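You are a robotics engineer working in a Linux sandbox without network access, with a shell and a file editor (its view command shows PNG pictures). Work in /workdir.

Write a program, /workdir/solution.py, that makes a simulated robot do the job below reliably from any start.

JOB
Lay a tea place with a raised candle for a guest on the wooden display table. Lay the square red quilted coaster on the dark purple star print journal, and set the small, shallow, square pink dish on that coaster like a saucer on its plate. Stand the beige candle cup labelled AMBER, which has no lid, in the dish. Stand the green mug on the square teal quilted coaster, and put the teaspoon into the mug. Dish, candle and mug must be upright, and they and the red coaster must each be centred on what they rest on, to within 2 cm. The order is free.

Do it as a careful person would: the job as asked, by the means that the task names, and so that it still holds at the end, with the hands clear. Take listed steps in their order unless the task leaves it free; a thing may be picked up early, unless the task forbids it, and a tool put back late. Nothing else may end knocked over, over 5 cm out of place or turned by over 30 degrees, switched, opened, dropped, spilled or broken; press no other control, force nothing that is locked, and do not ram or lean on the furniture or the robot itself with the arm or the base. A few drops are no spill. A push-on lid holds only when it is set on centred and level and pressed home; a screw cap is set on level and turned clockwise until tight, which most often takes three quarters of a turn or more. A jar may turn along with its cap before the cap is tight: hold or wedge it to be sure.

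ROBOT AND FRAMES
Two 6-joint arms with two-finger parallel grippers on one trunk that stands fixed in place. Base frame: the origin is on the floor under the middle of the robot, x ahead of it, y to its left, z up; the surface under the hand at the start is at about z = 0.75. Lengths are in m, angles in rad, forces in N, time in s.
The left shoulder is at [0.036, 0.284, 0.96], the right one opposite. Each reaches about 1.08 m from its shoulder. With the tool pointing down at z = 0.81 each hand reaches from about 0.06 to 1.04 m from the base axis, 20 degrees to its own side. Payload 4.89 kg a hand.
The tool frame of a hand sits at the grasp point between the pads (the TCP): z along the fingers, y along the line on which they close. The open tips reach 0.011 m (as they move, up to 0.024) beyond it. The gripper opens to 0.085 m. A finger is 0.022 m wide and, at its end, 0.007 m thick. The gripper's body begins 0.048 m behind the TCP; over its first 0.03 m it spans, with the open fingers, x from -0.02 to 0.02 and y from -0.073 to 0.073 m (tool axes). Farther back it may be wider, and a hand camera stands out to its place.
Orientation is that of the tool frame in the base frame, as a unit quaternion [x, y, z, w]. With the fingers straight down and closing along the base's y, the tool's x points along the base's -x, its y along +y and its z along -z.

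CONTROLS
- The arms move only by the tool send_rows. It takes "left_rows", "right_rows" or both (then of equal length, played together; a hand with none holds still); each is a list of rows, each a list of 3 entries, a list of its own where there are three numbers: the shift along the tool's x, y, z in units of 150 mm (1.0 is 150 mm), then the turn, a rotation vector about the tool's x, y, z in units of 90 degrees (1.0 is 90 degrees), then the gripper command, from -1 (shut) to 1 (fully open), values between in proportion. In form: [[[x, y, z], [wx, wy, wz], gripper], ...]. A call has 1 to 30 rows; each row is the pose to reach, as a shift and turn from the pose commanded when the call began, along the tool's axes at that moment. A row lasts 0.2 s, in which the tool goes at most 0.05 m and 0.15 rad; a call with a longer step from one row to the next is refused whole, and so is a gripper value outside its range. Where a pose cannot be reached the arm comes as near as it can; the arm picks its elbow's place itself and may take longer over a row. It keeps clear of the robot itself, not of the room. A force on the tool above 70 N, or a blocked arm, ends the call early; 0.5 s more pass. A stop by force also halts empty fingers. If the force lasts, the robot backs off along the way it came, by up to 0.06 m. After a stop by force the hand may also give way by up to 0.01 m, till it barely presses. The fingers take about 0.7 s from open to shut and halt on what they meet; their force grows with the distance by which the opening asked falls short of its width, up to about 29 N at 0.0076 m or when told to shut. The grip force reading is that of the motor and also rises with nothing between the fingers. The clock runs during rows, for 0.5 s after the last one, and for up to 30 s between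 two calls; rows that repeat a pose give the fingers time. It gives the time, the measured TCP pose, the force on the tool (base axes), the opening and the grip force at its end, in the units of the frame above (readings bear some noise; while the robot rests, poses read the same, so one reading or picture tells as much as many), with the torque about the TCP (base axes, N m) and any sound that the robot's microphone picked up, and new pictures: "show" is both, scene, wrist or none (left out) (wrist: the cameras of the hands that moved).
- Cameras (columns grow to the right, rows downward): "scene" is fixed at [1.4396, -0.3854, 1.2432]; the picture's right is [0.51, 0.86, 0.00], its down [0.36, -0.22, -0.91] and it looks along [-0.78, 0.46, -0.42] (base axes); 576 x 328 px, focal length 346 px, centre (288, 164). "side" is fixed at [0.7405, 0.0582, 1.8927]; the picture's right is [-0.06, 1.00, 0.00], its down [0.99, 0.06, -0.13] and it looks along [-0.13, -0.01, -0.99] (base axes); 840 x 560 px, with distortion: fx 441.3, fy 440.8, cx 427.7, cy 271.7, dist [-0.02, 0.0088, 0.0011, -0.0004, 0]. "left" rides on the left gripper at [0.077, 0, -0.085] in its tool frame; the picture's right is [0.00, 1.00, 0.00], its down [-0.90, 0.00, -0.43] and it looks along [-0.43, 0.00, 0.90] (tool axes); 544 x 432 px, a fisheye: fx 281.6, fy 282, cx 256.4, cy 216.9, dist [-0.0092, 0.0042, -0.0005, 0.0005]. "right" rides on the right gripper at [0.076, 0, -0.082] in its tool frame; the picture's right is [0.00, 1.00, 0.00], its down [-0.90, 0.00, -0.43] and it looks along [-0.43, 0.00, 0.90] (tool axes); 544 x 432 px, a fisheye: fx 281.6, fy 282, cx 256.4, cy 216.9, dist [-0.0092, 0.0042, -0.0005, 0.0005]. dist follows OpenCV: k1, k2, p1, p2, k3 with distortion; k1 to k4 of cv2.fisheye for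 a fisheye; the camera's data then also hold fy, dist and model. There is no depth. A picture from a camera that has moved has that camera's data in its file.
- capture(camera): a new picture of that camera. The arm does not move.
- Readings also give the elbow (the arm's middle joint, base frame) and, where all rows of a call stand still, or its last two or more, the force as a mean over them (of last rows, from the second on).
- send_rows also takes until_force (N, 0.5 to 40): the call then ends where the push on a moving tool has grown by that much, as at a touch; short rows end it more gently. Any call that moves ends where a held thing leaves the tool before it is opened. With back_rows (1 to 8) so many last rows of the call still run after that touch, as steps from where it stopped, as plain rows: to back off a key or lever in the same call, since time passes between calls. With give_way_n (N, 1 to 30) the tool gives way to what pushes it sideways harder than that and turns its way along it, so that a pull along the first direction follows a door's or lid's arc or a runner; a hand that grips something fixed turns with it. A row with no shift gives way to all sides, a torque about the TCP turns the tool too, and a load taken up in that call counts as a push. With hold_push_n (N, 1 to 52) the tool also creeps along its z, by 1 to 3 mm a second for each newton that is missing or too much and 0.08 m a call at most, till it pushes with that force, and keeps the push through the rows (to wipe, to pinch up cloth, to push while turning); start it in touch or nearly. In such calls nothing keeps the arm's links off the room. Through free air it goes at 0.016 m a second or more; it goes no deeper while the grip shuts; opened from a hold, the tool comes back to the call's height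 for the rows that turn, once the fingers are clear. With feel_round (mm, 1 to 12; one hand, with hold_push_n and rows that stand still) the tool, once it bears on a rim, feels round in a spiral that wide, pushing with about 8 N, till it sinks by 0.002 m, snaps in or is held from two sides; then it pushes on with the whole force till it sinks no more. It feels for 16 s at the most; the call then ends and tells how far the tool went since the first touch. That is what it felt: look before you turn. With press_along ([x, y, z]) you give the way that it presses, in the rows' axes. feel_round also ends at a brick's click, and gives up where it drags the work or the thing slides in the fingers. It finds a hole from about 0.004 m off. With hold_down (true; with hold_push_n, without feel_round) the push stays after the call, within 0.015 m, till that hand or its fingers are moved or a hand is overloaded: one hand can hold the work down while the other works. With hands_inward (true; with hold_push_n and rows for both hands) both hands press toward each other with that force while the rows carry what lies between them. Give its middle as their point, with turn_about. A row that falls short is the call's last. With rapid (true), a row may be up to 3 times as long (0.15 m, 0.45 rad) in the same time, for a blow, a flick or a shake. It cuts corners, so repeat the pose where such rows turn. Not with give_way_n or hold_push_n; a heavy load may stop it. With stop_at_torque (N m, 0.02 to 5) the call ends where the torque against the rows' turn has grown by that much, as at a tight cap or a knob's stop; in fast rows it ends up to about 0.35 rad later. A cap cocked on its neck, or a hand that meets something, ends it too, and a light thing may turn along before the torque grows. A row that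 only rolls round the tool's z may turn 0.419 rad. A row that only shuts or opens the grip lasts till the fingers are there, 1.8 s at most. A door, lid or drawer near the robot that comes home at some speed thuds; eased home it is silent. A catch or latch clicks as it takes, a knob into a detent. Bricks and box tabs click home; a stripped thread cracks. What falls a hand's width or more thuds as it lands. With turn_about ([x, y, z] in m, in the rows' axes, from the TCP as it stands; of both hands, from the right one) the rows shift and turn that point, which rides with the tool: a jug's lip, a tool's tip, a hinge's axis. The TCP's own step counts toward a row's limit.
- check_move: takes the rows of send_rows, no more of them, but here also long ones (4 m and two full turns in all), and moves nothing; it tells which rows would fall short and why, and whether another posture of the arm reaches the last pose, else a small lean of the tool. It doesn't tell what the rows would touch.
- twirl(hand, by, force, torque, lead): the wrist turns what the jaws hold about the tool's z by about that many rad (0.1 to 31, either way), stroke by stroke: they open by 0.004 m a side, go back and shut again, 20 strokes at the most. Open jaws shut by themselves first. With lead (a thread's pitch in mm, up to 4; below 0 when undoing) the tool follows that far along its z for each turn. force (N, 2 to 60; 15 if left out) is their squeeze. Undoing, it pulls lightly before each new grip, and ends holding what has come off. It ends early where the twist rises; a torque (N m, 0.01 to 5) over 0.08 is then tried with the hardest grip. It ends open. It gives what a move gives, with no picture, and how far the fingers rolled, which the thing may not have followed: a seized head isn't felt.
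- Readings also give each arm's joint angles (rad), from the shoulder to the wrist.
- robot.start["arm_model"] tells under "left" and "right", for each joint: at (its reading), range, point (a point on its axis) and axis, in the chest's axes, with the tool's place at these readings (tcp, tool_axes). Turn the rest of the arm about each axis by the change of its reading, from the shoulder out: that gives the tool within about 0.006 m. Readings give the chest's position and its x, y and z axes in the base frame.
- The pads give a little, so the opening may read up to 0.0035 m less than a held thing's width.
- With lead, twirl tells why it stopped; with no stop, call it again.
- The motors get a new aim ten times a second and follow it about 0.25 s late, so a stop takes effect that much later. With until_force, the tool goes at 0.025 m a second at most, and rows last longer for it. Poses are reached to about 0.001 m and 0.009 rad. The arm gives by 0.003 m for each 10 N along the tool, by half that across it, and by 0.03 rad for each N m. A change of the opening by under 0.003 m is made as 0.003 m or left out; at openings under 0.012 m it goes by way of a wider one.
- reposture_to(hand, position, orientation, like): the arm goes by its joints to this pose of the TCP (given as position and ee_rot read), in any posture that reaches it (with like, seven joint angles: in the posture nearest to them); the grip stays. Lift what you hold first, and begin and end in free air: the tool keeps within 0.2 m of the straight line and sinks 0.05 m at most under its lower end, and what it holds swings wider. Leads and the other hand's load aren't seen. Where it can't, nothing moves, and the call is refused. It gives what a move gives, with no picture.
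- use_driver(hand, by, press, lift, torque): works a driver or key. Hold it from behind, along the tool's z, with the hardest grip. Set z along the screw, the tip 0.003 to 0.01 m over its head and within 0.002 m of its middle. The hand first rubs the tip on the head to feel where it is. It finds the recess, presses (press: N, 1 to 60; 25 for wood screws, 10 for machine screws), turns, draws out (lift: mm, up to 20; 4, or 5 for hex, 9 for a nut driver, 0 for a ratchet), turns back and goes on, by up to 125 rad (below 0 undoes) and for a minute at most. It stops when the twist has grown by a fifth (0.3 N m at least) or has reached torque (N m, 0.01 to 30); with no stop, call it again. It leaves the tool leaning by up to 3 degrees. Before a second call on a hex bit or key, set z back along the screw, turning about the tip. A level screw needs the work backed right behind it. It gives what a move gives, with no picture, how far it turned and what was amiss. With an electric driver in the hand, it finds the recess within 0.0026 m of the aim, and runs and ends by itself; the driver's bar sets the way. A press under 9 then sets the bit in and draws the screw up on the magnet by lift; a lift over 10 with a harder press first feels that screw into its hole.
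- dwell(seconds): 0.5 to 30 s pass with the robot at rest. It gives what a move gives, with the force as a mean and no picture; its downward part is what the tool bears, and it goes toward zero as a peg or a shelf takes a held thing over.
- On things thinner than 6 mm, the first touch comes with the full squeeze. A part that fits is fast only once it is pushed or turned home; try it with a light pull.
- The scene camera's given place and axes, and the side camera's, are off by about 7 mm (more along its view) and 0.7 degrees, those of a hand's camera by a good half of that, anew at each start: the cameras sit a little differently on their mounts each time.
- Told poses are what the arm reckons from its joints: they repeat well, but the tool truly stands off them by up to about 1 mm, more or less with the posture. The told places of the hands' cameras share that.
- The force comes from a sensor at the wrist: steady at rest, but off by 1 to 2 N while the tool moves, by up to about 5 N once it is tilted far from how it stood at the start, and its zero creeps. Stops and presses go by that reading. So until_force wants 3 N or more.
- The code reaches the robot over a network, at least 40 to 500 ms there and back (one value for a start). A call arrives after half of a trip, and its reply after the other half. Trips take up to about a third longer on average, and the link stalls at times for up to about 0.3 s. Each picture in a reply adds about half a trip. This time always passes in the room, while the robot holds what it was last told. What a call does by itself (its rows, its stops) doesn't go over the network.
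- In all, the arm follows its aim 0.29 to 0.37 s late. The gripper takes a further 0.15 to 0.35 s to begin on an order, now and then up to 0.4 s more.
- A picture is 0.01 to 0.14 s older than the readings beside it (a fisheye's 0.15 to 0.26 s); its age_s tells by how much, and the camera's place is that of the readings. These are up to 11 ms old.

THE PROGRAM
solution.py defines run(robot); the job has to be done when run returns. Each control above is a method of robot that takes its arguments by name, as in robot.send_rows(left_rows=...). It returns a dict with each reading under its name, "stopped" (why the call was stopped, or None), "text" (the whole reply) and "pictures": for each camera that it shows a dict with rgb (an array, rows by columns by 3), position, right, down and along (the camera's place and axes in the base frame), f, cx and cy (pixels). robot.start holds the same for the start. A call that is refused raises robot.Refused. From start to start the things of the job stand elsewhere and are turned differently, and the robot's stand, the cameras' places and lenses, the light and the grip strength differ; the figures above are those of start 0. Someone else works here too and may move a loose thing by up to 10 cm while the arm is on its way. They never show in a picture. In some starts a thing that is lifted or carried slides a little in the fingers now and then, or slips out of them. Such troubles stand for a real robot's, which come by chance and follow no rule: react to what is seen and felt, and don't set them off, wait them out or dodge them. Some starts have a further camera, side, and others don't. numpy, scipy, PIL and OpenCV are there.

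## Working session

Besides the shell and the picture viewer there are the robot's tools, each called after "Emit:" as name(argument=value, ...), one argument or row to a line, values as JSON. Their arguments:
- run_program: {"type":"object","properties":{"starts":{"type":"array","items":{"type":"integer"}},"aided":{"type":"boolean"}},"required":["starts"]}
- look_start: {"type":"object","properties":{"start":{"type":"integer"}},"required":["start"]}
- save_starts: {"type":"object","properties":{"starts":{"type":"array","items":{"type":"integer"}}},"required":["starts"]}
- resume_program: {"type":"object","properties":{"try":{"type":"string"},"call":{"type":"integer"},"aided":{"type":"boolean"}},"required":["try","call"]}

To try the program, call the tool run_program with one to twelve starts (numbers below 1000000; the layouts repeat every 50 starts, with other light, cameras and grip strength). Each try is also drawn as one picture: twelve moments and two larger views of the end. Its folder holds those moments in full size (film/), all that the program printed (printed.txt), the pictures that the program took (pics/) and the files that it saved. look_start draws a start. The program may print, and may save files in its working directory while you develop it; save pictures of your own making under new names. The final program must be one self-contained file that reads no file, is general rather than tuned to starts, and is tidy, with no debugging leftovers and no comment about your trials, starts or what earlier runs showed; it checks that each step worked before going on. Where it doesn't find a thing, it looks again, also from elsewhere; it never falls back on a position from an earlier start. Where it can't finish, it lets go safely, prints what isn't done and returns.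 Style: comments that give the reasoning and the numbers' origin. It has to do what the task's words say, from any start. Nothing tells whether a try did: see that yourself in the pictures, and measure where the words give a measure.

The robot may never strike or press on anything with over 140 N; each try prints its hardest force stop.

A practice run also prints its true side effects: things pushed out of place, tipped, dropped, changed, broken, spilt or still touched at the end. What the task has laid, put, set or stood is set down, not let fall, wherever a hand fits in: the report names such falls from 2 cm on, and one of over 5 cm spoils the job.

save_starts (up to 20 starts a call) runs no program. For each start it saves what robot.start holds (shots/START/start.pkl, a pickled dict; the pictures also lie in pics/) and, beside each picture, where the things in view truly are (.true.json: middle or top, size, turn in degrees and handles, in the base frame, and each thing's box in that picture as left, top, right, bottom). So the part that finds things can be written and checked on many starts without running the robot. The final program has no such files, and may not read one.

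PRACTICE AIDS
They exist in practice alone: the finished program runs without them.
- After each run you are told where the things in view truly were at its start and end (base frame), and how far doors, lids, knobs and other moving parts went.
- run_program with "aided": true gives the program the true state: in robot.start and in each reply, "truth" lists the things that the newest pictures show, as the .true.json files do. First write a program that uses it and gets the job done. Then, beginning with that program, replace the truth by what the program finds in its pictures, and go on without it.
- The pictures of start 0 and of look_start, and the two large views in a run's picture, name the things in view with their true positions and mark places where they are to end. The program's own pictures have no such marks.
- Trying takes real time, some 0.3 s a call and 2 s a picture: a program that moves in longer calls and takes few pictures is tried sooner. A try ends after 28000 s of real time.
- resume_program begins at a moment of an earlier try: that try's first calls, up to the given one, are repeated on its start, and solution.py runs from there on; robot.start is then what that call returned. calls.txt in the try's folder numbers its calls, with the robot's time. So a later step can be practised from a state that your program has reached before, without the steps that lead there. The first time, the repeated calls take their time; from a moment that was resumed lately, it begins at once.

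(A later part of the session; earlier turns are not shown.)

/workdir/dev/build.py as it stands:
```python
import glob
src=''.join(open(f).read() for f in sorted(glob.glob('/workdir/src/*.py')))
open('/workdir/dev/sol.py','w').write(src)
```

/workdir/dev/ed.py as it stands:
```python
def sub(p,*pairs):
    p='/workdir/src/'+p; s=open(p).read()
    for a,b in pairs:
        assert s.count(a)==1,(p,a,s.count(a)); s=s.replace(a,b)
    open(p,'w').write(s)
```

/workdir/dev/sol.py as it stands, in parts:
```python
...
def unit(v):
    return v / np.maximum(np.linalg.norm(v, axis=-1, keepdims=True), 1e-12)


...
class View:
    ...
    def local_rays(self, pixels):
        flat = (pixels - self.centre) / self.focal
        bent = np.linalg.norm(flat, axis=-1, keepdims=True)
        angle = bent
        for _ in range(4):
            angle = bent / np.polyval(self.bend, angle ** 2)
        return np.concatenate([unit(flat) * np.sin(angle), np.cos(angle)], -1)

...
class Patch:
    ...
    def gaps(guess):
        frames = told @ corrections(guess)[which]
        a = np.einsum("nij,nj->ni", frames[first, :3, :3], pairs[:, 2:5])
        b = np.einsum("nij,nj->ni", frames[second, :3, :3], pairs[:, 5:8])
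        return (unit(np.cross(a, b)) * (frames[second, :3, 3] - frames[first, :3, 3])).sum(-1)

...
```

```bash
cd /workdir; sed -n 1,215p src/b_view.py
```

```text
# ---------------------------------------------------------------- pictures

# Each material's tint less the table's (see View) as middles and spreads, read from pictures of it.
COLOURS = {
    "wood": [((0.0, 0.0, -0.2), (0.13, 0.16, 0.9))],
    "red": [((0.68, 0.39, -0.25), (0.33, 0.2, 0.6))],
    "teal": [((-0.92, 0.24, -0.25), (0.3, 0.16, 0.55))],
    "purple": [((-0.18, 0.8, -0.42), (0.16, 0.24, 0.45))],
    "pink": [((-0.15, 0.36, 0.52), (0.12, 0.12, 0.35)), ((-0.05, 0.36, 0.15), (0.12, 0.12, 0.4))],
    "beige": [((-0.22, 0.17, 0.4), (0.11, 0.11, 0.45)), ((-0.15, 0.07, 0.05), (0.08, 0.1, 0.4))],
    "wax": [((-0.31, 0.29, 0.62), (0.08, 0.08, 0.25))],
    "green": [((-0.88, -0.33, -0.75), (0.4, 0.28, 0.8))],
    "steel": [((-0.32, 0.3, 0.0), (0.16, 0.17, 1.6))],
}
COLOURS["glaze"] = COLOURS["steel"] + COLOURS["green"]  # the mug's white inside and its rim
COLOURS["candle"] = COLOURS["beige"] + COLOURS["wax"]
COLOURS["book"] = COLOURS["steel"] + COLOURS["purple"]  # the journal's pages and spine


class View:
    """One picture of a hand's fisheye camera."""

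    def __init__(self, hand, picture, tool, opening, robot_balls, mounts):
        self.hand, self.tool, self.opening = hand, tool, opening
        self.robot_balls, self.mounts = robot_balls, mounts
        self.rgb = cv2.GaussianBlur(np.asarray(picture["rgb"], np.float32), (0, 0), 0.6)
        axes = np.stack([picture["right"], picture["down"], picture["along"]], -1)
        self.told = pose(picture["position"], Rotation.from_matrix(axes).as_matrix())
        self.focal = np.array([picture["f"], picture["fy"]])
        self.centre = np.array([picture["cx"], picture["cy"]])
        self.bend = np.append(np.asarray(picture["dist"])[::-1], 1.0)
        self.mask_robot()
        self.wood, self.likes = self._wood(), {}

    @property
    def frame(self):
        """The camera's pose, with the error of its mount taken out."""
        return self.told @ self.mounts[self.hand]

    def pixels(self, local):
        side = np.maximum(np.hypot(local[..., 0], local[..., 1]), 1e-9)
        angle = np.arctan2(side, local[..., 2])
        return self.centre + self.focal * local[..., :2] * (angle * np.polyval(self.bend, angle ** 2) / side)[..., None]

    def project(self, points):
        frame = self.frame
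        return self.pixels((points - frame[:3, 3]) @ frame[:3, :3])

    def local_rays(self, pixels):
        flat = (pixels - self.centre) / self.focal
        bent = np.linalg.norm(flat, axis=-1, keepdims=True)
        angle = bent
        for _ in range(4):
            angle = bent / np.polyval(self.bend, angle ** 2)
        return np.concatenate([unit(flat) * np.sin(angle), np.cos(angle)], -1)

    def mask_robot(self):
        """Mark the pixels that show the room: inside the lens's circle and not on the robot."""
        mask = np.zeros(self.rgb.shape[:2], np.uint8)
        cv2.circle(mask, tuple(int(c) for c in self.centre), int(1.04 * self.focal[0]), 1, -1)
        to_camera = inverse(self.frame) @ self.tool
        tip, half = fingertip(self.opening), self.opening / 2
        # Cross sections (half width in x, y from and to, z) along a finger, its links and the palm.
        parts = (((0.011, half + 0.001, half + 0.01, tip), (0.011, half + 0.001, half + 0.018, tip - 0.04)),
                 ((0.017, half + 0.002, half + 0.028, tip - 0.045), (0.02, 0.014, 0.072, -0.08)),
                 ((0.02, -0.01, 0.022, -0.054), (0.038, -0.01, 0.035, -0.088)))
        for side, part in itertools.product((-1, 1), parts):
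            corners = np.array([(x, side * y, z) for w, y0, y1, z in part for x in (-w, w) for y in (y0, y1)])
            halfway = (corners[:, None] + corners).reshape(-1, 3) / 2  # the fisheye bends straight edges
            cv2.fillConvexPoly(mask, cv2.convexHull(np.int32(self.pixels(apply(to_camera, halfway)))), 0)
        local = apply(inverse(self.frame), self.robot_balls[:, :3])
        for spot, middle, radius in zip(self.pixels(local), local, np.minimum(self.robot_balls[:, 3], 0.045)):
            if middle[2] > 0:
                size = 1.3 * self.focal[0] * np.arcsin(min(1.0, radius / np.linalg.norm(middle)))
                cv2.circle(mask, (int(spot[0]), int(spot[1])), int(size), 0, -1)
        self.valid = cv2.erode(mask, np.ones((5, 5), np.uint8), borderValue=0)

    def _tint(self):
        """Per pixel log(red / green), log(blue / green) and log brightness."""
        return cv2.transform(np.log(self.rgb + 8), np.float32([[1, -1, 0], [0, -1, 1], [1 / 3] * 3]))

    def _wood(self):
        """The table's tint. Measuring against it takes out each picture's exposure and colour cast."""
        wood = np.float32([0.38, -0.41, 4.72])  # its usual look, to begin with
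        values, valid = self.from_above(Patch((0.3, -0.6), (1.05, 0.5), 0.005), TABLE_Z, self._tint())
        values = values[valid]
        for spread in (0.14, 0.08):
            like = values[np.abs(values - wood)[:, :2].max(-1) < spread]
            if len(like) > 150:
                wood = np.median(like, 0)
        return wood

    def like(self, colour):
        """From 0 to 1 per pixel, how well it fits one of COLOURS."""
        if colour not in self.likes:
            tint = self._tint() - self.wood
            off = [((tint - np.float32(middle)) ** 2) @ np.float32(spread) ** -2 for middle, spread in COLOURS[colour]]
            self.likes = dict(list(self.likes.items())[-1:])  # a thing has two colours; more would only fill memory
            self.likes[colour] = 1 / (1 + np.min(off, 0) ** 2)
        return self.likes[colour]

    def sample(self, pixels, image=None, how=cv2.INTER_LINEAR):
        """The image (by default the colours) at pixels (a, b, 2), and where that is valid."""
        pixels = np.ascontiguousarray(pixels, np.float32)
        values = cv2.remap(self.rgb if image is None else image, pixels, None, how)
        return values, cv2.remap(self.valid, pixels, None, cv2.INTER_NEAREST) > 0

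    def at(self, points, image, how=cv2.INTER_LINEAR):
        """The image where a list of points appears, and where that is valid."""
        pixels = np.zeros((-(-len(points) // 1000) * 1000 + 1000, 2))  # remap wants a modest 2D table
        pixels[:len(points)] = self.project(points)
        values, valid = self.sample(pixels.reshape(-1, 1000, 2), image, how)
        return values.reshape((-1,) + image.shape[2:])[:len(points)], valid.ravel()[:len(points)]

    def from_above(self, patch, height, image=None):
        """The picture laid out flat on a level patch."""
        return self.sample(self.project(patch.points(height)), image)


class Patch:
    """A level grid of square cells: rows run along x, columns along y."""

    def __init__(self, low, high, cell):
        self.low, self.cell = np.asarray(low, float)[:2], cell
        self.shape = tuple(np.round((np.asarray(high)[:2] - self.low) / cell).astype(int) + 1)

    def points(self, height):
        rows, columns = np.indices(self.shape, np.float32)
        return np.stack([self.low[0] + rows * self.cell, self.low[1] + columns * self.cell,
                         np.full(self.shape, height, np.float32)], -1)

    def place(self, index):
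        return self.low + np.asarray(index) * self.cell


# All that the hands can reach of the table, with a margin.
AREA_LOW, AREA_HIGH = (0.18, -0.62), (1.2, 0.66)


def grey(rgb):
    return np.uint8(np.clip(rgb @ np.float32([0.4, 0.4, 0.2]), 0, 255))


def calibrate(views, mounts):
    """Find how the two hand cameras truly sit on their mounts, and store that in mounts.

    They are told to about 4 mm and 0.4 degrees, but the candle has only 2 mm of play in the dish.
    The arms' poses are good, so the mounts are shifted and turned until the rays to each spot
    that was seen twice meet. Returns how many such pairs agree.
    """
    patch = Patch((0.2, -0.55), (1.1, 0.6), 0.00125)
    sift = cv2.SIFT_create(nfeatures=700, contrastThreshold=0.02)
    seen = []
    for view in views:
        # Laid flat on the table, the pictures look alike from every side.
        flat, valid = view.from_above(patch, TABLE_Z + 0.008)
        near = np.linalg.norm(patch.points(TABLE_Z) - view.frame[:3, 3], axis=-1) < 0.65
        keys, looks = sift.detectAndCompute(grey(flat), cv2.erode(np.uint8(valid & near), np.ones((11, 11))))
        if len(keys) < 5:
            continue
        # SIFT's doubled first octave sets its points off by a quarter of a pixel.
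        spots = patch.place(np.array([k.pt[::-1] for k in keys]) - 0.25)
        spots = np.column_stack([spots, np.full(len(spots), TABLE_Z + 0.008)])
        seen.append((view, unit((spots - view.frame[:3, 3]) @ view.frame[:3, :3]), looks, spots))
    pairs = []
    for (i, a), (j, b) in itertools.combinations(enumerate(seen), 2):
        for best, second in cv2.BFMatcher().knnMatch(a[2], b[2], k=2):
            m, n = best.queryIdx, best.trainIdx
            if best.distance < 0.7 * second.distance and np.linalg.norm(a[3][m] - b[3][n]) < 0.06:
                pairs.append((i, j, *a[1][m], *b[1][n]))
    if len(pairs) < 50:
        return 0
    pairs = np.array(pairs)
    first, second = pairs[:, 0].astype(int), pairs[:, 1].astype(int)
    told = np.array([s[0].told for s in seen])
    which = np.array([HANDS.index(s[0].hand) for s in seen])
    scale = np.tile([0.004] * 3 + [0.007] * 3, 2)

    def corrections(guess):
        guess = (guess * scale).reshape(2, 6)
        return pose(guess[:, :3], turn(guess[:, 3:]))

    def gaps(guess):
        frames = told @ corrections(guess)[which]
        a = np.einsum("nij,nj->ni", frames[first, :3, :3], pairs[:, 2:5])
        b = np.einsum("nij,nj->ni", frames[second, :3, :3], pairs[:, 5:8])
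        return (unit(np.cross(a, b)) * (frames[second, :3, 3] - frames[first, :3, 3])).sum(-1)

    # Close neighbours match in great numbers but tell little, so every pair of views counts alike.
    _, group, counts = np.unique(pairs[:, :2], axis=0, return_inverse=True, return_counts=True)
    weight = np.sqrt(np.minimum(1.0, 15.0 / counts[group.ravel()]))
    guess = np.zeros(12)
    for noise in (0.004, 0.0015, 0.0007):
        def misfit(g, noise=noise):
            gap = gaps(g) / noise
            return np.concatenate([weight * np.sign(gap) * np.sqrt(np.log1p(gap ** 2)), g])
        guess = optimize.least_squares(misfit, guess).x
    mounts.update(zip(HANDS, corrections(guess)))
    for view in views:
        view.mask_robot()
    return int((np.abs(gaps(guess)) < 0.001).sum())


def stereo_points(a, b):
    """Points on the surfaces that two views from side by side both show."""
    line = b.frame[:3, 3] - a.frame[:3, 3]
    x = unit(line)
    y = unit(np.cross(a.frame[:3, 2], x))
    z = np.cross(x, y)
    # Each row is one plane through both cameras, each column an angle within it, so a spot
    # keeps its row. The angular pitch is that of the fisheye's own pixels.
    pitch, reach = 1 / 280.0, 96
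    swing, nod = np.meshgrid(np.arange(-300 - reach, 300) * pitch, np.arange(-220, 200) * pitch)
```

```bash
cd /workdir; cat src/a0_doc.py; cat src/g_job.py
```

```text
"""Lay a tea place: red coaster on the journal, dish on that, candle in the dish; mug on the teal
coaster, teaspoon in the mug.

The two hand cameras survey the table: they calibrate themselves, find the job's things by colour
and outline, and map everything else by stereo so that the arms keep clear of it. Then the job
does whatever the latest pictures show to be left, one move at a time. Each move is checked by the
jaws' width, by touch and by sight; where a check fails, the load is set down, the things are
looked for again and the move is planned anew. Lengths are in m, angles in rad, forces in N.
"""


# ---------------------------------------------------------------- keeping track of the things

class Watcher(Rig):
    """The robot with its eyes open: it finds the things and notices when one has been moved."""

    # Where the survey looks from near by, as (hand, x, y, toward which side in degrees): the middle
    # of the table from four sides, which pins down the cameras' mounts, its sides and its far half.
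    STATIONS = (("left", 0.53, 0.08, -90), ("left", 0.52, 0.3, 90), ("left", 0.5, 0.12, 130), ("left", 0.86, 0.04, -25),
                ("right", 0.53, 0.02, 100), ("right", 0.52, -0.28, -90), ("right", 0.5, 0.0, -60), ("right", 0.9, 0.06, 20))
    ASIDE = pose((0, -STEREO_STEP / 2, 0))

    def __init__(self, robot):
        super().__init__(robot)
        self.things = self.world.things
        self.unsure = {}  # for each thing that wants a closer look, the frames in which it may be instead

    def note(self, name, frame, views):
        self.things[name] = facing_handle(frame, views) if name == "mug" else frame

    def stereo(self, hands):
        """For each hand a pair of views, from where it is and from a step beside that."""
        first = [self.view(hand) for hand in hands]
        self.move({hand: self.tool(hand) @ pose((0, STEREO_STEP, 0)) for hand in hands}, settle=3)
        return [(view, self.view(view.hand)) for view in first]

    def face(self, hand, target, azimuth, distance=0.3):
        """Bring a hand to where it sees the target from about that side. Returns whether it got there."""
        tool = self.viewpoint(hand, target, math.radians(azimuth), distance)
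        if tool is not None:
            with suppress(Trouble):
                self.move({hand: self.route(hand, tool @ self.ASIDE)}, settle=3)
                return True
        return False

    def survey(self):
        """Calibrate the cameras, find the things and map what else stands on the table."""
        pairs = []
        # Nothing may be known of the table yet, so the first looks are from the height at which
        # the hands start: one straight down and one ahead, at what is tall.
        for place, azimuth, tilt in (((0.45, 0.28, 1.1), 0, 0), ((0.5, 0.3, 1.19), -10, 55)):
            self.move({hand: pose(np.multiply(place, (1, side, 1)), tool_axes(*np.radians([side * azimuth, tilt]))) @ self.ASIDE
                       for hand, side in zip(HANDS, (1, -1))}, settle=3)
            pairs += self.stereo(HANDS)
        self.world.map_clutter(clutter_points(pairs))
        self.move(PARK)
        for hand, x, y, azimuth in self.STATIONS:
            self.park([OTHER[hand]])
            # A survey that is repeated looks from somewhat elsewhere.
            stray = self.random.uniform(-1, 1, 3) * (0.05, 0.05, 30) * bool(self.things)
            if self.face(hand, np.array([x + stray[0], y + stray[1], TABLE_Z]), azimuth + stray[2], 0.34):
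                pairs += self.stereo([hand])
        views = [view for pair in pairs for view in pair]
        calibrate(views, self.mounts)
        for name in ("mug", "candle", "dish", "journal", "teal", "red", "spoon"):  # tall ones hide low ones
            self.locate(name, views[::2])
        self.world.map_clutter(clutter_points(pairs))

    def locate(self, name, views):
        """Look for a thing all over the table."""
        fits = search(name, views, self.things)
        if name in self.things:
            fits.append(refind(name, self.things[name], views, self.things))
        fits = sorted((found for found in fits if found.match > 0.25), key=lambda found: -found.match)
        if fits and fits[0].match > SURE_MATCH and fits[0].blur < 0.001:
            self.note(name, fits[0].frame, views)
        else:
            self.unsure[name] = [found.frame for found in fits[:3]]

    def inspect(self, name):
        """Look for a thing from near by and from several sides, wherever it may be."""
        places = ([self.things[name]] if name in self.things else []) + self.unsure.pop(name)
        if name == "spoon" and "mug" in self.things:  # it may be in the mug, or have fallen beside it
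            places += [spoon_in(self.things["mug"], 0.0, 62), levelled(self.things["mug"], TABLE_Z)]
        best, best_views = Fit(None, 0.0, 0.0, 0.0), None
        for frame in places:
            near, far = HANDS if frame[1, 3] > 0 else HANDS[::-1]
            inward, views = -1 if near == "left" else 1, []
            for hand, azimuth in ((near, 60), (near, -40), (far, -60), (near, 150)):
                if best.match > SURE_MATCH:
                    break
                self.park([OTHER[hand]])
                if self.face(hand, frame[:3, 3] + SHAPES[name].height / 2 * UP, inward * azimuth):
                    views.append(self.view(hand))
                    if len(views) < 2:  # one picture leaves the distance open
                        continue
                    found = refind(name, frame, views, self.things)
                    # Much of a thing may be covered by now, so a weak match confirms its known place.
                    known = name in SEAT and name in self.things and apart(found.frame, self.things[name]) < 0.005
                    if found.match > max(best.match, 0.3 if known else FAIR_MATCH) and found.blur < 0.003:
                        best, best_views = found, list(views)
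        if best_views:
            self.note(name, best.frame, best_views)
            self.watch(best_views, name)
            self.world.map_clutter(self.world.cloud)
        else:
            self.things.pop(name, None)

    def watch(self, views, skip=None):
        """Check the things against new pictures. Returns their fits, and the names of those that moved."""
        fits, moved = {}, []
        for name in [name for name in SHAPES if name in self.things and name != skip]:
            found = fits[name] = refind(name, self.things[name], views, self.things)
            sharp = found.blur < 0.001
            if name == "spoon" and not sharp and "mug" not in moved:
                continue  # from afar, any bright streak passes for it
            if found.match > SURE_MATCH and moved_by(name, found.frame, self.things[name]) > 0.005 + 3 * found.blur:
                self.unsure[name] = [self.things[name]]
                self.note(name, found.frame, views)
                moved.append(name)
            elif found.match < 0.2 and sharp:  # its place is in plain view, and bare
                self.unsure.setdefault(name, [])
        return fits, moved

    def follow(self, name, hands):
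        """Look at a thing with these hands. Returns whether it, and all else, is where it was taken to be."""
        fits, moved = self.watch([self.view(hand) for hand in hands])
        if name and name not in moved and fits[name].blur < 0.004:
            if fits[name].match < FAIR_MATCH:
                self.unsure[name] = []
                return False
            self.things[name] = fits[name].frame
        return not moved


# ---------------------------------------------------------------- handling them

# The clamp's force is far above the 2 N by which the readings waver, and the coaster is stiff.
CLAMP = dict(hold_push_n=16, hands_inward=True)
CLAMP_SPEED = 0.025  # the pressing hands follow only so fast


class Handler(Watcher):
    """The steps of moving a thing. Each one acts, checks, and raises Trouble if the check fails."""

    def rise(self, hands, by, speed):
        self.move({hand: shifted(self.tool(hand), by * UP) for hand in hands}, speed=speed)

    def lower(self, tools, beyond=0.0, speed=0.01):
        """Go down gently to these poses, or beyond. Returns how far above them a touch came, or None."""
        touched = self.play({hand: shifted(tool, -beyond * UP) for hand, tool in tools.items()}, speed=speed, until_force=4)
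        return np.mean([self.tool(hand)[2, 3] - tool[2, 3] for hand, tool in tools.items()]) if touched else None

    def check_unmoved(self, name, hands):
        if not self.follow(name, hands):
            raise Trouble("something has been moved")

    def approach(self, plan):
        """Bring the hands over the thing, and see that all still stands as it did in the plan."""
        self.park()
        self.grip({hand: plan.opening for hand in plan.holds})
        for hand, tool in plan.tools(self.things[plan.name], HOVER).items():
            path = self.route(hand, tool)
            # Before the fingers come down to the height of the mug, they look what is below.
            high = max(np.flatnonzero(path[:, 2, 3] > TABLE_Z + 0.135), default=0) + 1
            self.move({hand: path[:high]})
            if high < len(path):
                self.check_unmoved(None, [hand])
                self.move({hand: path[high:]})
        self.check_unmoved(plan.name, plan.holds)

    def pick(self, plan):
        """Take a thing with one hand."""
        frame, (hand,) = self.things[plan.name], plan.holds
        tool = plan.tools(frame)[hand]
        tips = tool[2, 3] - finger_drop(plan.opening, math.acos(min(1.0, -tool[2, 2])))
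        above = frame[2, 3] + SHAPES[plan.name].height + 0.008 - tips
        self.move({hand: withdrawn(tool, above)}, speed=0.1)
        # The spoon's handle is so low that the table is felt first.
        touch = self.lower({hand: tool}, beyond=0.005 if plan.name == "spoon" else 0.0)
        if touch is not None:
            if touch > 0.003:
                raise Trouble("a finger met something on its way down")
            self.rise([hand], 0.0015, 0.02)
        if plan.name in self.watch([self.view(hand)])[1]:
            raise Trouble("it is no longer where the fingers expect it")
        self.grip({hand: 0.0})
        self.check_width(plan)
        plan.holds[hand] = inverse(frame) @ self.tool(hand)

    def clamp(self, plan):
        """Take the red coaster between both hands."""
        frame = self.things["red"]

        def spread(by, lift):
            return {hand: tool @ pose((by, 0, 0)) for hand, tool in plan.tools(frame, lift).items()}

        play = float(np.clip(plan.gap / 2, 0.004, 0.007))
        self.move(spread(play, 0.024), speed=0.1)
        touch = self.lower(spread(play, -0.001), beyond=0.006)
        if touch is None and frame[2, 3] > TABLE_Z + 0.01:
            touch = 0.0  # it overhangs the journal, and the fingers are in the air
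        if touch is None or touch > 0.003:
            raise Trouble("the fingers did not come down beside it")
        self.move(spread(play, touch), speed=0.02, settle=1)
        self.move(spread(0.0005, touch), speed=0.02)
        self.play({hand: self.tool(hand) for hand in HANDS}, settle=10, **CLAMP)
        self.check_width(plan)
        plan.holds = {hand: shifted(hold, touch * UP) for hand, hold in plan.holds.items()}
        self.things["red"] = self.held_frame(plan)

    def width(self, plan):
        if len(plan.holds) == 2:
            return apart(self.tool("left"), self.tool("right"))
        return self.opening(*plan.holds)

    def check_width(self, plan):
        if not -min(0.005, 0.7 * plan.width) < self.width(plan) - plan.width < 0.005:
            raise Trouble("it is not in the fingers")

    def held_frame(self, plan):
        frames = [self.tool(hand) @ inverse(hold) for hand, hold in plan.holds.items()]
        if len(frames) == 1:
            return frames[0]
        middle = (self.tool("left") + self.tool("right"))[:3, 3] / 2
        height = middle[2] - plan.holds["left"][2, 3]
        return pose((*middle[:2], height), yaw_turn(yaw_of(frames[0] + frames[1])))

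    def check_seat(self, plan, view):
        """See whether a vessel has slid in the fingers, and if so take note of how it sits now."""
        slide = slid_by(plan.name, self.held_frame(plan), view)
        if slide < 0.003:
            return False
        self.things[plan.name] = shifted(self.held_frame(plan), -slide * UP)
        hold = plan.holds[view.hand] = inverse(self.things[plan.name]) @ view.tool
        bite = SHAPES[plan.name].height - hold[2, 3] + finger_drop(plan.width, math.acos(min(1.0, -hold[2, 2])))
        if bite < 0.009:  # one more such slide and it would be out
            raise Trouble("it has slid too far in the fingers")
        return True

    def shift(self, plan, frames, speed):
        """Move the held thing through these frames."""
        try:
            if len(plan.holds) == 2:  # at most 7 cm a call
                path = np.concatenate([self.held_frame(plan)[None], np.reshape(frames, (-1, 4, 4))])
                rows = rows_along({plan.name: path}, CLAMP_SPEED, 0)[plan.name]
                for some in np.array_split(rows, math.ceil(len(rows) / 14)):
                    self.bear(plan, some)
            else:
                self.move(plan.tools(frames), speed=speed)
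        finally:
            self.things[plan.name] = self.held_frame(plan)
        self.check_width(plan)

    def bear(self, plan, frames):
        """Move the clamped coaster.

        The rows are counted along level axes at the coaster's middle, not along the hands' own,
        which yield to the clamp; and they take out most of any difference in the hands' heights.
        """
        now = self.held_frame(plan)
        frames = np.concatenate([now[None], frames])
        paths = {}
        for hand, hold in plan.holds.items():
            sag = now[2, 3] + hold[2, 3] - self.tool(hand)[2, 3]
            paths[hand] = shifted(frames @ pose(axes=hold[:3, :3]), np.linspace(0, 0.7 * sag, len(frames))[:, None] * UP)
        origins = {hand: path[0] for hand, path in paths.items()}
        middle = (now[:3, 3] - self.tool("right")[:3, 3]) @ origins["right"][:3, :3]
        stopped = self.send(rows_along(paths, CLAMP_SPEED, 1), origins, turn_about=middle.tolist(), **CLAMP)
        if stopped:
            raise Trouble(stopped.split(";")[0])

    def check_support(self, plan, views):
        """Make sure of what the load is to rest on. Returns the names of the things that have moved.

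        The load hides much of it, so an idle hand looks too: from afar, and in doubt from near by.
        """
        support, idle = plan.support, [hand for hand in HANDS if hand not in plan.holds]
        fits, moved = self.watch(views + [self.view(hand) for hand in idle], plan.name)
        for hand in idle:
            if support not in moved and (fits[support].match < FAIR_MATCH or fits[support].blur > 0.003):
                if self.face(hand, self.things[support][:3, 3], -60 if hand == "left" else 60, 0.36):
                    fits, more = self.watch(views + [self.view(hand)], plan.name)
                    moved += more
                self.park([hand])
        found = fits[support]
        if found.match < 0.3 and found.blur < 0.004:
            self.unsure[support] = []
            raise Trouble(f"the {SHAPES[support].label} is not where it was")
        if found.match > SURE_MATCH and found.blur < 0.002 and support not in moved:
            plan.goal = found.frame @ inverse(self.things[support]) @ plan.goal
            self.things[support] = found.frame
        return moved

    def review(self, plan, arrived):
        """Look at the load and at what is around it. Returns whether its way must be planned anew."""
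        views = [self.view(hand) for hand in plan.holds]
        slid = SHAPES[plan.name].vessel and self.check_seat(plan, views[0])
        moved = self.check_support(plan, views) if arrived and plan.support else self.watch(views, plan.name)[1]
        if moved and plan.support:
            redirect(self.world, plan, goals_for(plan.name, self.things))
        return slid or bool(moved)

    def carry(self, plan, watchful=True):
        """Carry the held thing to just above its goal, stage by stage."""
        for _ in range(8):
            frames, count = carry_route(self.world, plan, 3 * TOO_TIGHT), 1  # the grip is never quite as planned
            if frames is None:
                raise Trouble("there is no clear way for it")
            while True:
                self.shift(plan, frames[:count], 0.04 if count == 1 else 0.1)
                frames = frames[count:]
                if watchful and self.review(plan, not len(frames)):
                    break
                if not len(frames):
                    return
                count = next_stage(self.world, plan.name, frames)
        raise Trouble("its way kept changing")

    def set_down(self, plan):
        """Lower the held thing until it rests on its goal."""
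        if len(plan.holds) == 2:  # the clamp cannot stop at a touch, but it has felt the table's height
            self.shift(plan, levelled(plan.goal, self.held_frame(plan)[2, 3]), CLAMP_SPEED)
            self.shift(plan, shifted(plan.goal, 0.001 * UP), CLAMP_SPEED)
            return
        # The candle has 2 mm of play in the dish; if it lands on the rim, it tries toward each corner.
        corners = 0.0026 * heading(yaw_of(self.things["dish"]) + np.pi / 4 + np.pi / 2 * np.array([0, 2, 1, 3])) \
            if plan.support == "dish" else ()
        for offset in (np.zeros(3), *corners):
            goal = shifted(plan.goal, offset)
            self.shift(plan, shifted(goal, (self.held_frame(plan)[2, 3] - goal[2, 3]) * UP), 0.05)
            if plan.name == "spoon":  # it turns in the fingers before its touch is felt, so it goes by height
                touch = self.lower(plan.tools(goal), speed=0.025)
            else:
                touch = self.lower(plan.tools(goal), beyond=0.008)
            self.things[plan.name] = self.held_frame(plan)
            self.check_width(plan)
            if plan.name == "spoon" and (touch is None or touch < 0.025):
                return
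            if touch is not None and touch > 0.005 and plan.name != "spoon":
                self.check_seat(plan, self.view(*plan.holds))
            if touch is not None and self.things[plan.name][2, 3] - goal[2, 3] < 0.009:
                return
            self.rise(plan.holds, 0.008, 0.03)
        raise Trouble("it did not come to rest where it should")

    def put_aside(self, plan):
        """Get rid of the load safely: on the nearest bare spot, or else right where it is."""
        with suppress(Trouble):
            self.check_width(plan)
            self.things[plan.name] = self.held_frame(plan)
            plan.goal = settled(plan.name, self.things[plan.name], self.things)
            with suppress(Trouble):
                redirect(self.world, plan, free_places(self.world, plan.name))
                self.carry(plan, watchful=False)
            self.check_width(plan)
            here = self.held_frame(plan)
            ground = settled(plan.name, here, self.things)[2, 3]
            down = shifted(here, (ground - apply(here, SHAPES[plan.name].skin())[:, 2].min()) * UP)
            if len(plan.holds) == 2:
                self.shift(plan, down, CLAMP_SPEED)
            else:
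                self.lower(plan.tools(down), beyond=0.004)
                self.things[plan.name] = self.held_frame(plan)

    def let_go(self, plan):
        if len(plan.holds) == 2:  # the arms are bent by the clamp, so it takes a few steps to undo
            for _ in range(4):
                self.play({hand: self.tool(hand) @ pose((0.004, 0, 0)) for hand in HANDS}, speed=0.02)
                if abs(self.width(plan) - plan.width) > 0.008:
                    break
        else:
            self.grip({hand: plan.opening for hand in plan.holds})
        above = {hand: withdrawn(self.tool(hand), HOVER) for hand in plan.holds}
        if self.play(above, speed=0.08):  # it clung to the fingers, or they have caught on something
            self.unsure[plan.name] = []
            self.move(above, speed=0.025, until_force=8)
        self.follow(plan.name, plan.holds)

    def transfer(self, plan):
        """Move a thing as planned. Whatever happens, the hands end empty and above it."""
        self.approach(plan)
        try:
            if plan.name == "red":
                self.clamp(plan)
            else:
                self.pick(plan)
            try:
                self.carry(plan)
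                self.set_down(plan)
            except Exception:
                self.put_aside(plan)
                raise
        except Exception:
            self.things[plan.name] = settled(plan.name, self.things[plan.name], self.things)
            self.unsure[plan.name] = []
            raise
        finally:
            self.let_go(plan)

    def slide(self, plan):
        """Draw the red coaster along the table under two fingertips; in a turn it may lag behind them."""
        self.approach(plan)
        start = self.things["red"]
        try:
            self.move(plan.tools(start, 0.024), speed=0.1)
            touch = self.lower(plan.tools(start), beyond=0.004)
            if touch is None or touch > SHAPES["journal"].height:  # it may lie askew on the journal
                raise Trouble("the fingers did not come down on it")
            self.check_unmoved("red", plan.holds)
            self.play({hand: self.tool(hand) for hand in plan.holds}, settle=4, hold_push_n=5)
            self.play(plan.tools(between(start, plan.goal, np.linspace(0.25, 1, 4)), touch), speed=0.025, hold_push_n=5)
            self.things["red"] = plan.goal
        finally:
            self.let_go(plan)


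# ---------------------------------------------------------------- the job

class Job(Handler):
    """Does whatever the latest pictures show to be left, until nothing is or nothing helps."""

    TRIES, SURVEYS = 12, 5  # for each thing, and in all

    def __init__(self, robot):
        super().__init__(robot)
        self.failures, self.surveys = dict.fromkeys(SUPPORT, 0), 0

    def placed(self, name):
        """Whether a thing is where the job wants it; the job's 2 cm are cut for errors of sight."""
        support = SUPPORT[name]
        if name not in self.things or support not in self.things or (support in SUPPORT and not self.placed(support)):
            return False
        frame, under = self.things[name], self.things[support]
        if name == "spoon":
            return leans(frame) and apart(frame, under) < SHAPES["mug"].corner
        if name == "mug":  # by its axis, and by its middle with the handle
            return max(apart(frame, under), apart(frame @ pose((0.0185, 0, 0)), under)) < 0.017
        return apart(frame, under) < (0.006 if name == "candle" else 0.012)

    def left(self):
        return [name for name in SUPPORT if not self.placed(name)]

    def doubt(self, name):
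        """By how much the model of the room and the arms is mistrusted after failures with a thing."""
        return 0.002 * min(self.failures[name], 4)

    def plan(self, name, goals, by_tips=False):
        return plan_move(self.world, name, goals, self.random, self.doubt(name), by_tips)

    def put_away(self, name, shun):
        """Move a thing to a bare spot away from the things named in shun. Returns whether it could."""
        plan = self.plan(name, free_places(self.world, name, [other for other in shun if other in self.things]))
        if plan is None or apart(plan.goal, self.things[name]) < 0.03:
            return False
        self.transfer(plan)
        return True

    def make_room(self, name):
        """Move aside a thing that is not yet placed and stands close to this one or to its goal."""
        ends = (name, SUPPORT[name])
        # A spoon that has dropped beside the mug is only reached once the mug is gone.
        if name == "spoon" and apart(self.things["spoon"], self.things["mug"]) < 0.13 and self.put_away("mug", ("spoon", "teal")):
            return
        for other in ("spoon", "candle", "mug", "dish"):
            if other in self.things and other not in ends and not self.placed(other) \
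                    and min(apart(self.things[other], self.things[end]) for end in ends) < 0.19 and self.put_away(other, ends):
                return

    def draw_out(self, name):
        """Bring a thing out into the open if the arms have no 10 mm to spare there. Returns whether it did."""
        room = max(room_to_take(self.world, name, grips).max() for grips in grips_for(name))
        if room < 0.01 + self.doubt(name) and name == "red":
            plan = plan_slide(self.world)
            if plan:
                self.slide(plan)
                return True
        elif room < 0.01 and SHAPES[name].round:
            plan = self.plan(name, free_places(self.world, name, toward=(-0.08, -0.02)), by_tips=True)
            if plan and plan.gap > room + 0.003 and apart(plan.goal, self.things[name]) > 0.02:
                self.transfer(plan)
                return True
        return False

    def put(self, name):
        """Move one thing to where it belongs."""
        if name == "mug" and "spoon" in self.things and not leans(self.things["spoon"]) \
                and SHAPES["spoon"].distance(self.things["spoon"], self.things["teal"][:3, 3]) < 0.085:
            self.put_away("spoon", ("teal", "mug"))  # else the mug would stand on it or over it
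        for _ in range(3):
            if not self.draw_out(name):
                break
        plan = self.plan(name, goals_for(name, self.things))
        if plan is None:
            if self.failures[name]:
                self.make_room(name)
            raise Trouble("there is no room to handle it")
        self.transfer(plan)
        if name in ("candle", "spoon"):  # these finish a stack, which is then looked at from all round
            self.unsure[name] = []

    def look_around(self):
        """Survey the table; after the first time the hands may be anywhere, so they are parked first."""
        if self.surveys:
            self.park()
        self.surveys += 1
        self.survey()

    def look_closer(self, name):
        """Inspect a thing. A dropped spoon that is not found most likely stands against the mug."""
        dropped = name == "spoon" and name in self.things and not leans(self.things[name])
        self.inspect(name)
        if dropped and name not in self.things and self.placed("mug") and self.put_away("mug", ("teal",)):
            self.unsure[name] = [self.things["teal"]]

    def step(self):
        """Do the next thing that there is to do. Returns whether to go on."""
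        if self.unsure:
            self.look_closer(min(self.unsure, key=list(SHAPES).index))
            return True
        if self.world.top is None and len(self.things) > 3:
            self.world.top = Delaunay([frame[:2, 3] for frame in self.things.values()], qhull_options="QJ")
        left = self.left()
        if not left:
            self.park()
            self.follow(None, HANDS)
            return bool(self.unsure)
        due = [name for name in left if SUPPORT[name] not in left and self.failures[name] < self.TRIES]
        ready = [name for name in due if name in self.things and SUPPORT[name] in self.things and self.world.top]
        if not ready:
            if not due or self.surveys >= self.SURVEYS:
                return False
            self.look_around()
            return True
        name = min(ready, key=self.failures.get)
        try:
            self.put(name)
        except Trouble as trouble:
            print(f"{SHAPES[name].label}: {trouble}")
        if not self.placed(name):
            self.failures[name] += 1
            if self.failures[name] % 4 == 0 and self.surveys < self.SURVEYS:
                self.look_around()  # the map of what is in the way may be out of date
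        return True

    def work(self):
        for _ in range(120):
            try:
                if not self.step():
                    break
            except Exception as trouble:  # whatever went wrong, the hands are empty and can look again
                print(trouble)
        with suppress(Trouble):
            self.park()


def run(robot):
    job = Job(robot)
    job.work()
    for name in job.left():
        print(f"Not done: the {SHAPES[name].label} is not seen in its place on the {SHAPES[SUPPORT[name]].label}.")
    if not job.left():
        print("The tea place is laid.")
```

```bash
cd /workdir/dev; cat > e1.py <<'EOF'
from ed import sub
sub('b_view.py',
('''    def local_rays(self, pixels):
        flat = (pixels - self.centre) / self.focal
        bent = np.linalg.norm(flat, axis=-1, keepdims=True)
        angle = bent
        for _ in range(4):
            angle = bent / np.polyval(self.bend, angle ** 2)
        return np.concatenate([unit(flat) * np.sin(angle), np.cos(angle)], -1)

''', ''),
('''    that was seen twice meet. Returns how many such pairs agree.
''', '''    that was seen twice meet.
'''),
('''    if len(pairs) < 50:
        return 0
''', '''    if len(pairs) < 50:  # too few to better what is told
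        return
'''),
('''    return int((np.abs(gaps(guess)) < 0.001).sum())
''', ''),
)
EOF
python3 e1.py && python3 build.py && cp sol.py ../solution.py && cd .. && wc -l solution.py && python3 -m pyflakes solution.py 2>&1 | head; python3 -c "import ast,sys; ast.parse(open('/workdir/solution.py').read()); print('ok')"; grep -n "open(\|pickle\|truth\|np.load\|imread\|import " solution.py; df -h /workdir | tail -1; free -m
```

```text
1950 solution.py
python3.13: No module named pyflakes
ok
10:import itertools
11:import math
12:from collections import namedtuple
13:from contextlib import suppress
14:from dataclasses import dataclass
16:import cv2
17:import numpy as np
18:from scipy import ndimage, optimize
19:from scipy.spatial import Delaunay
20:from scipy.spatial.transform import Rotation
/dev/vda        252G  8.7G   73G  11% /
               total        used        free      shared  buff/cache   available
Mem:            3984         381        3336          13         513        3603
Swap:              0           0           0
```

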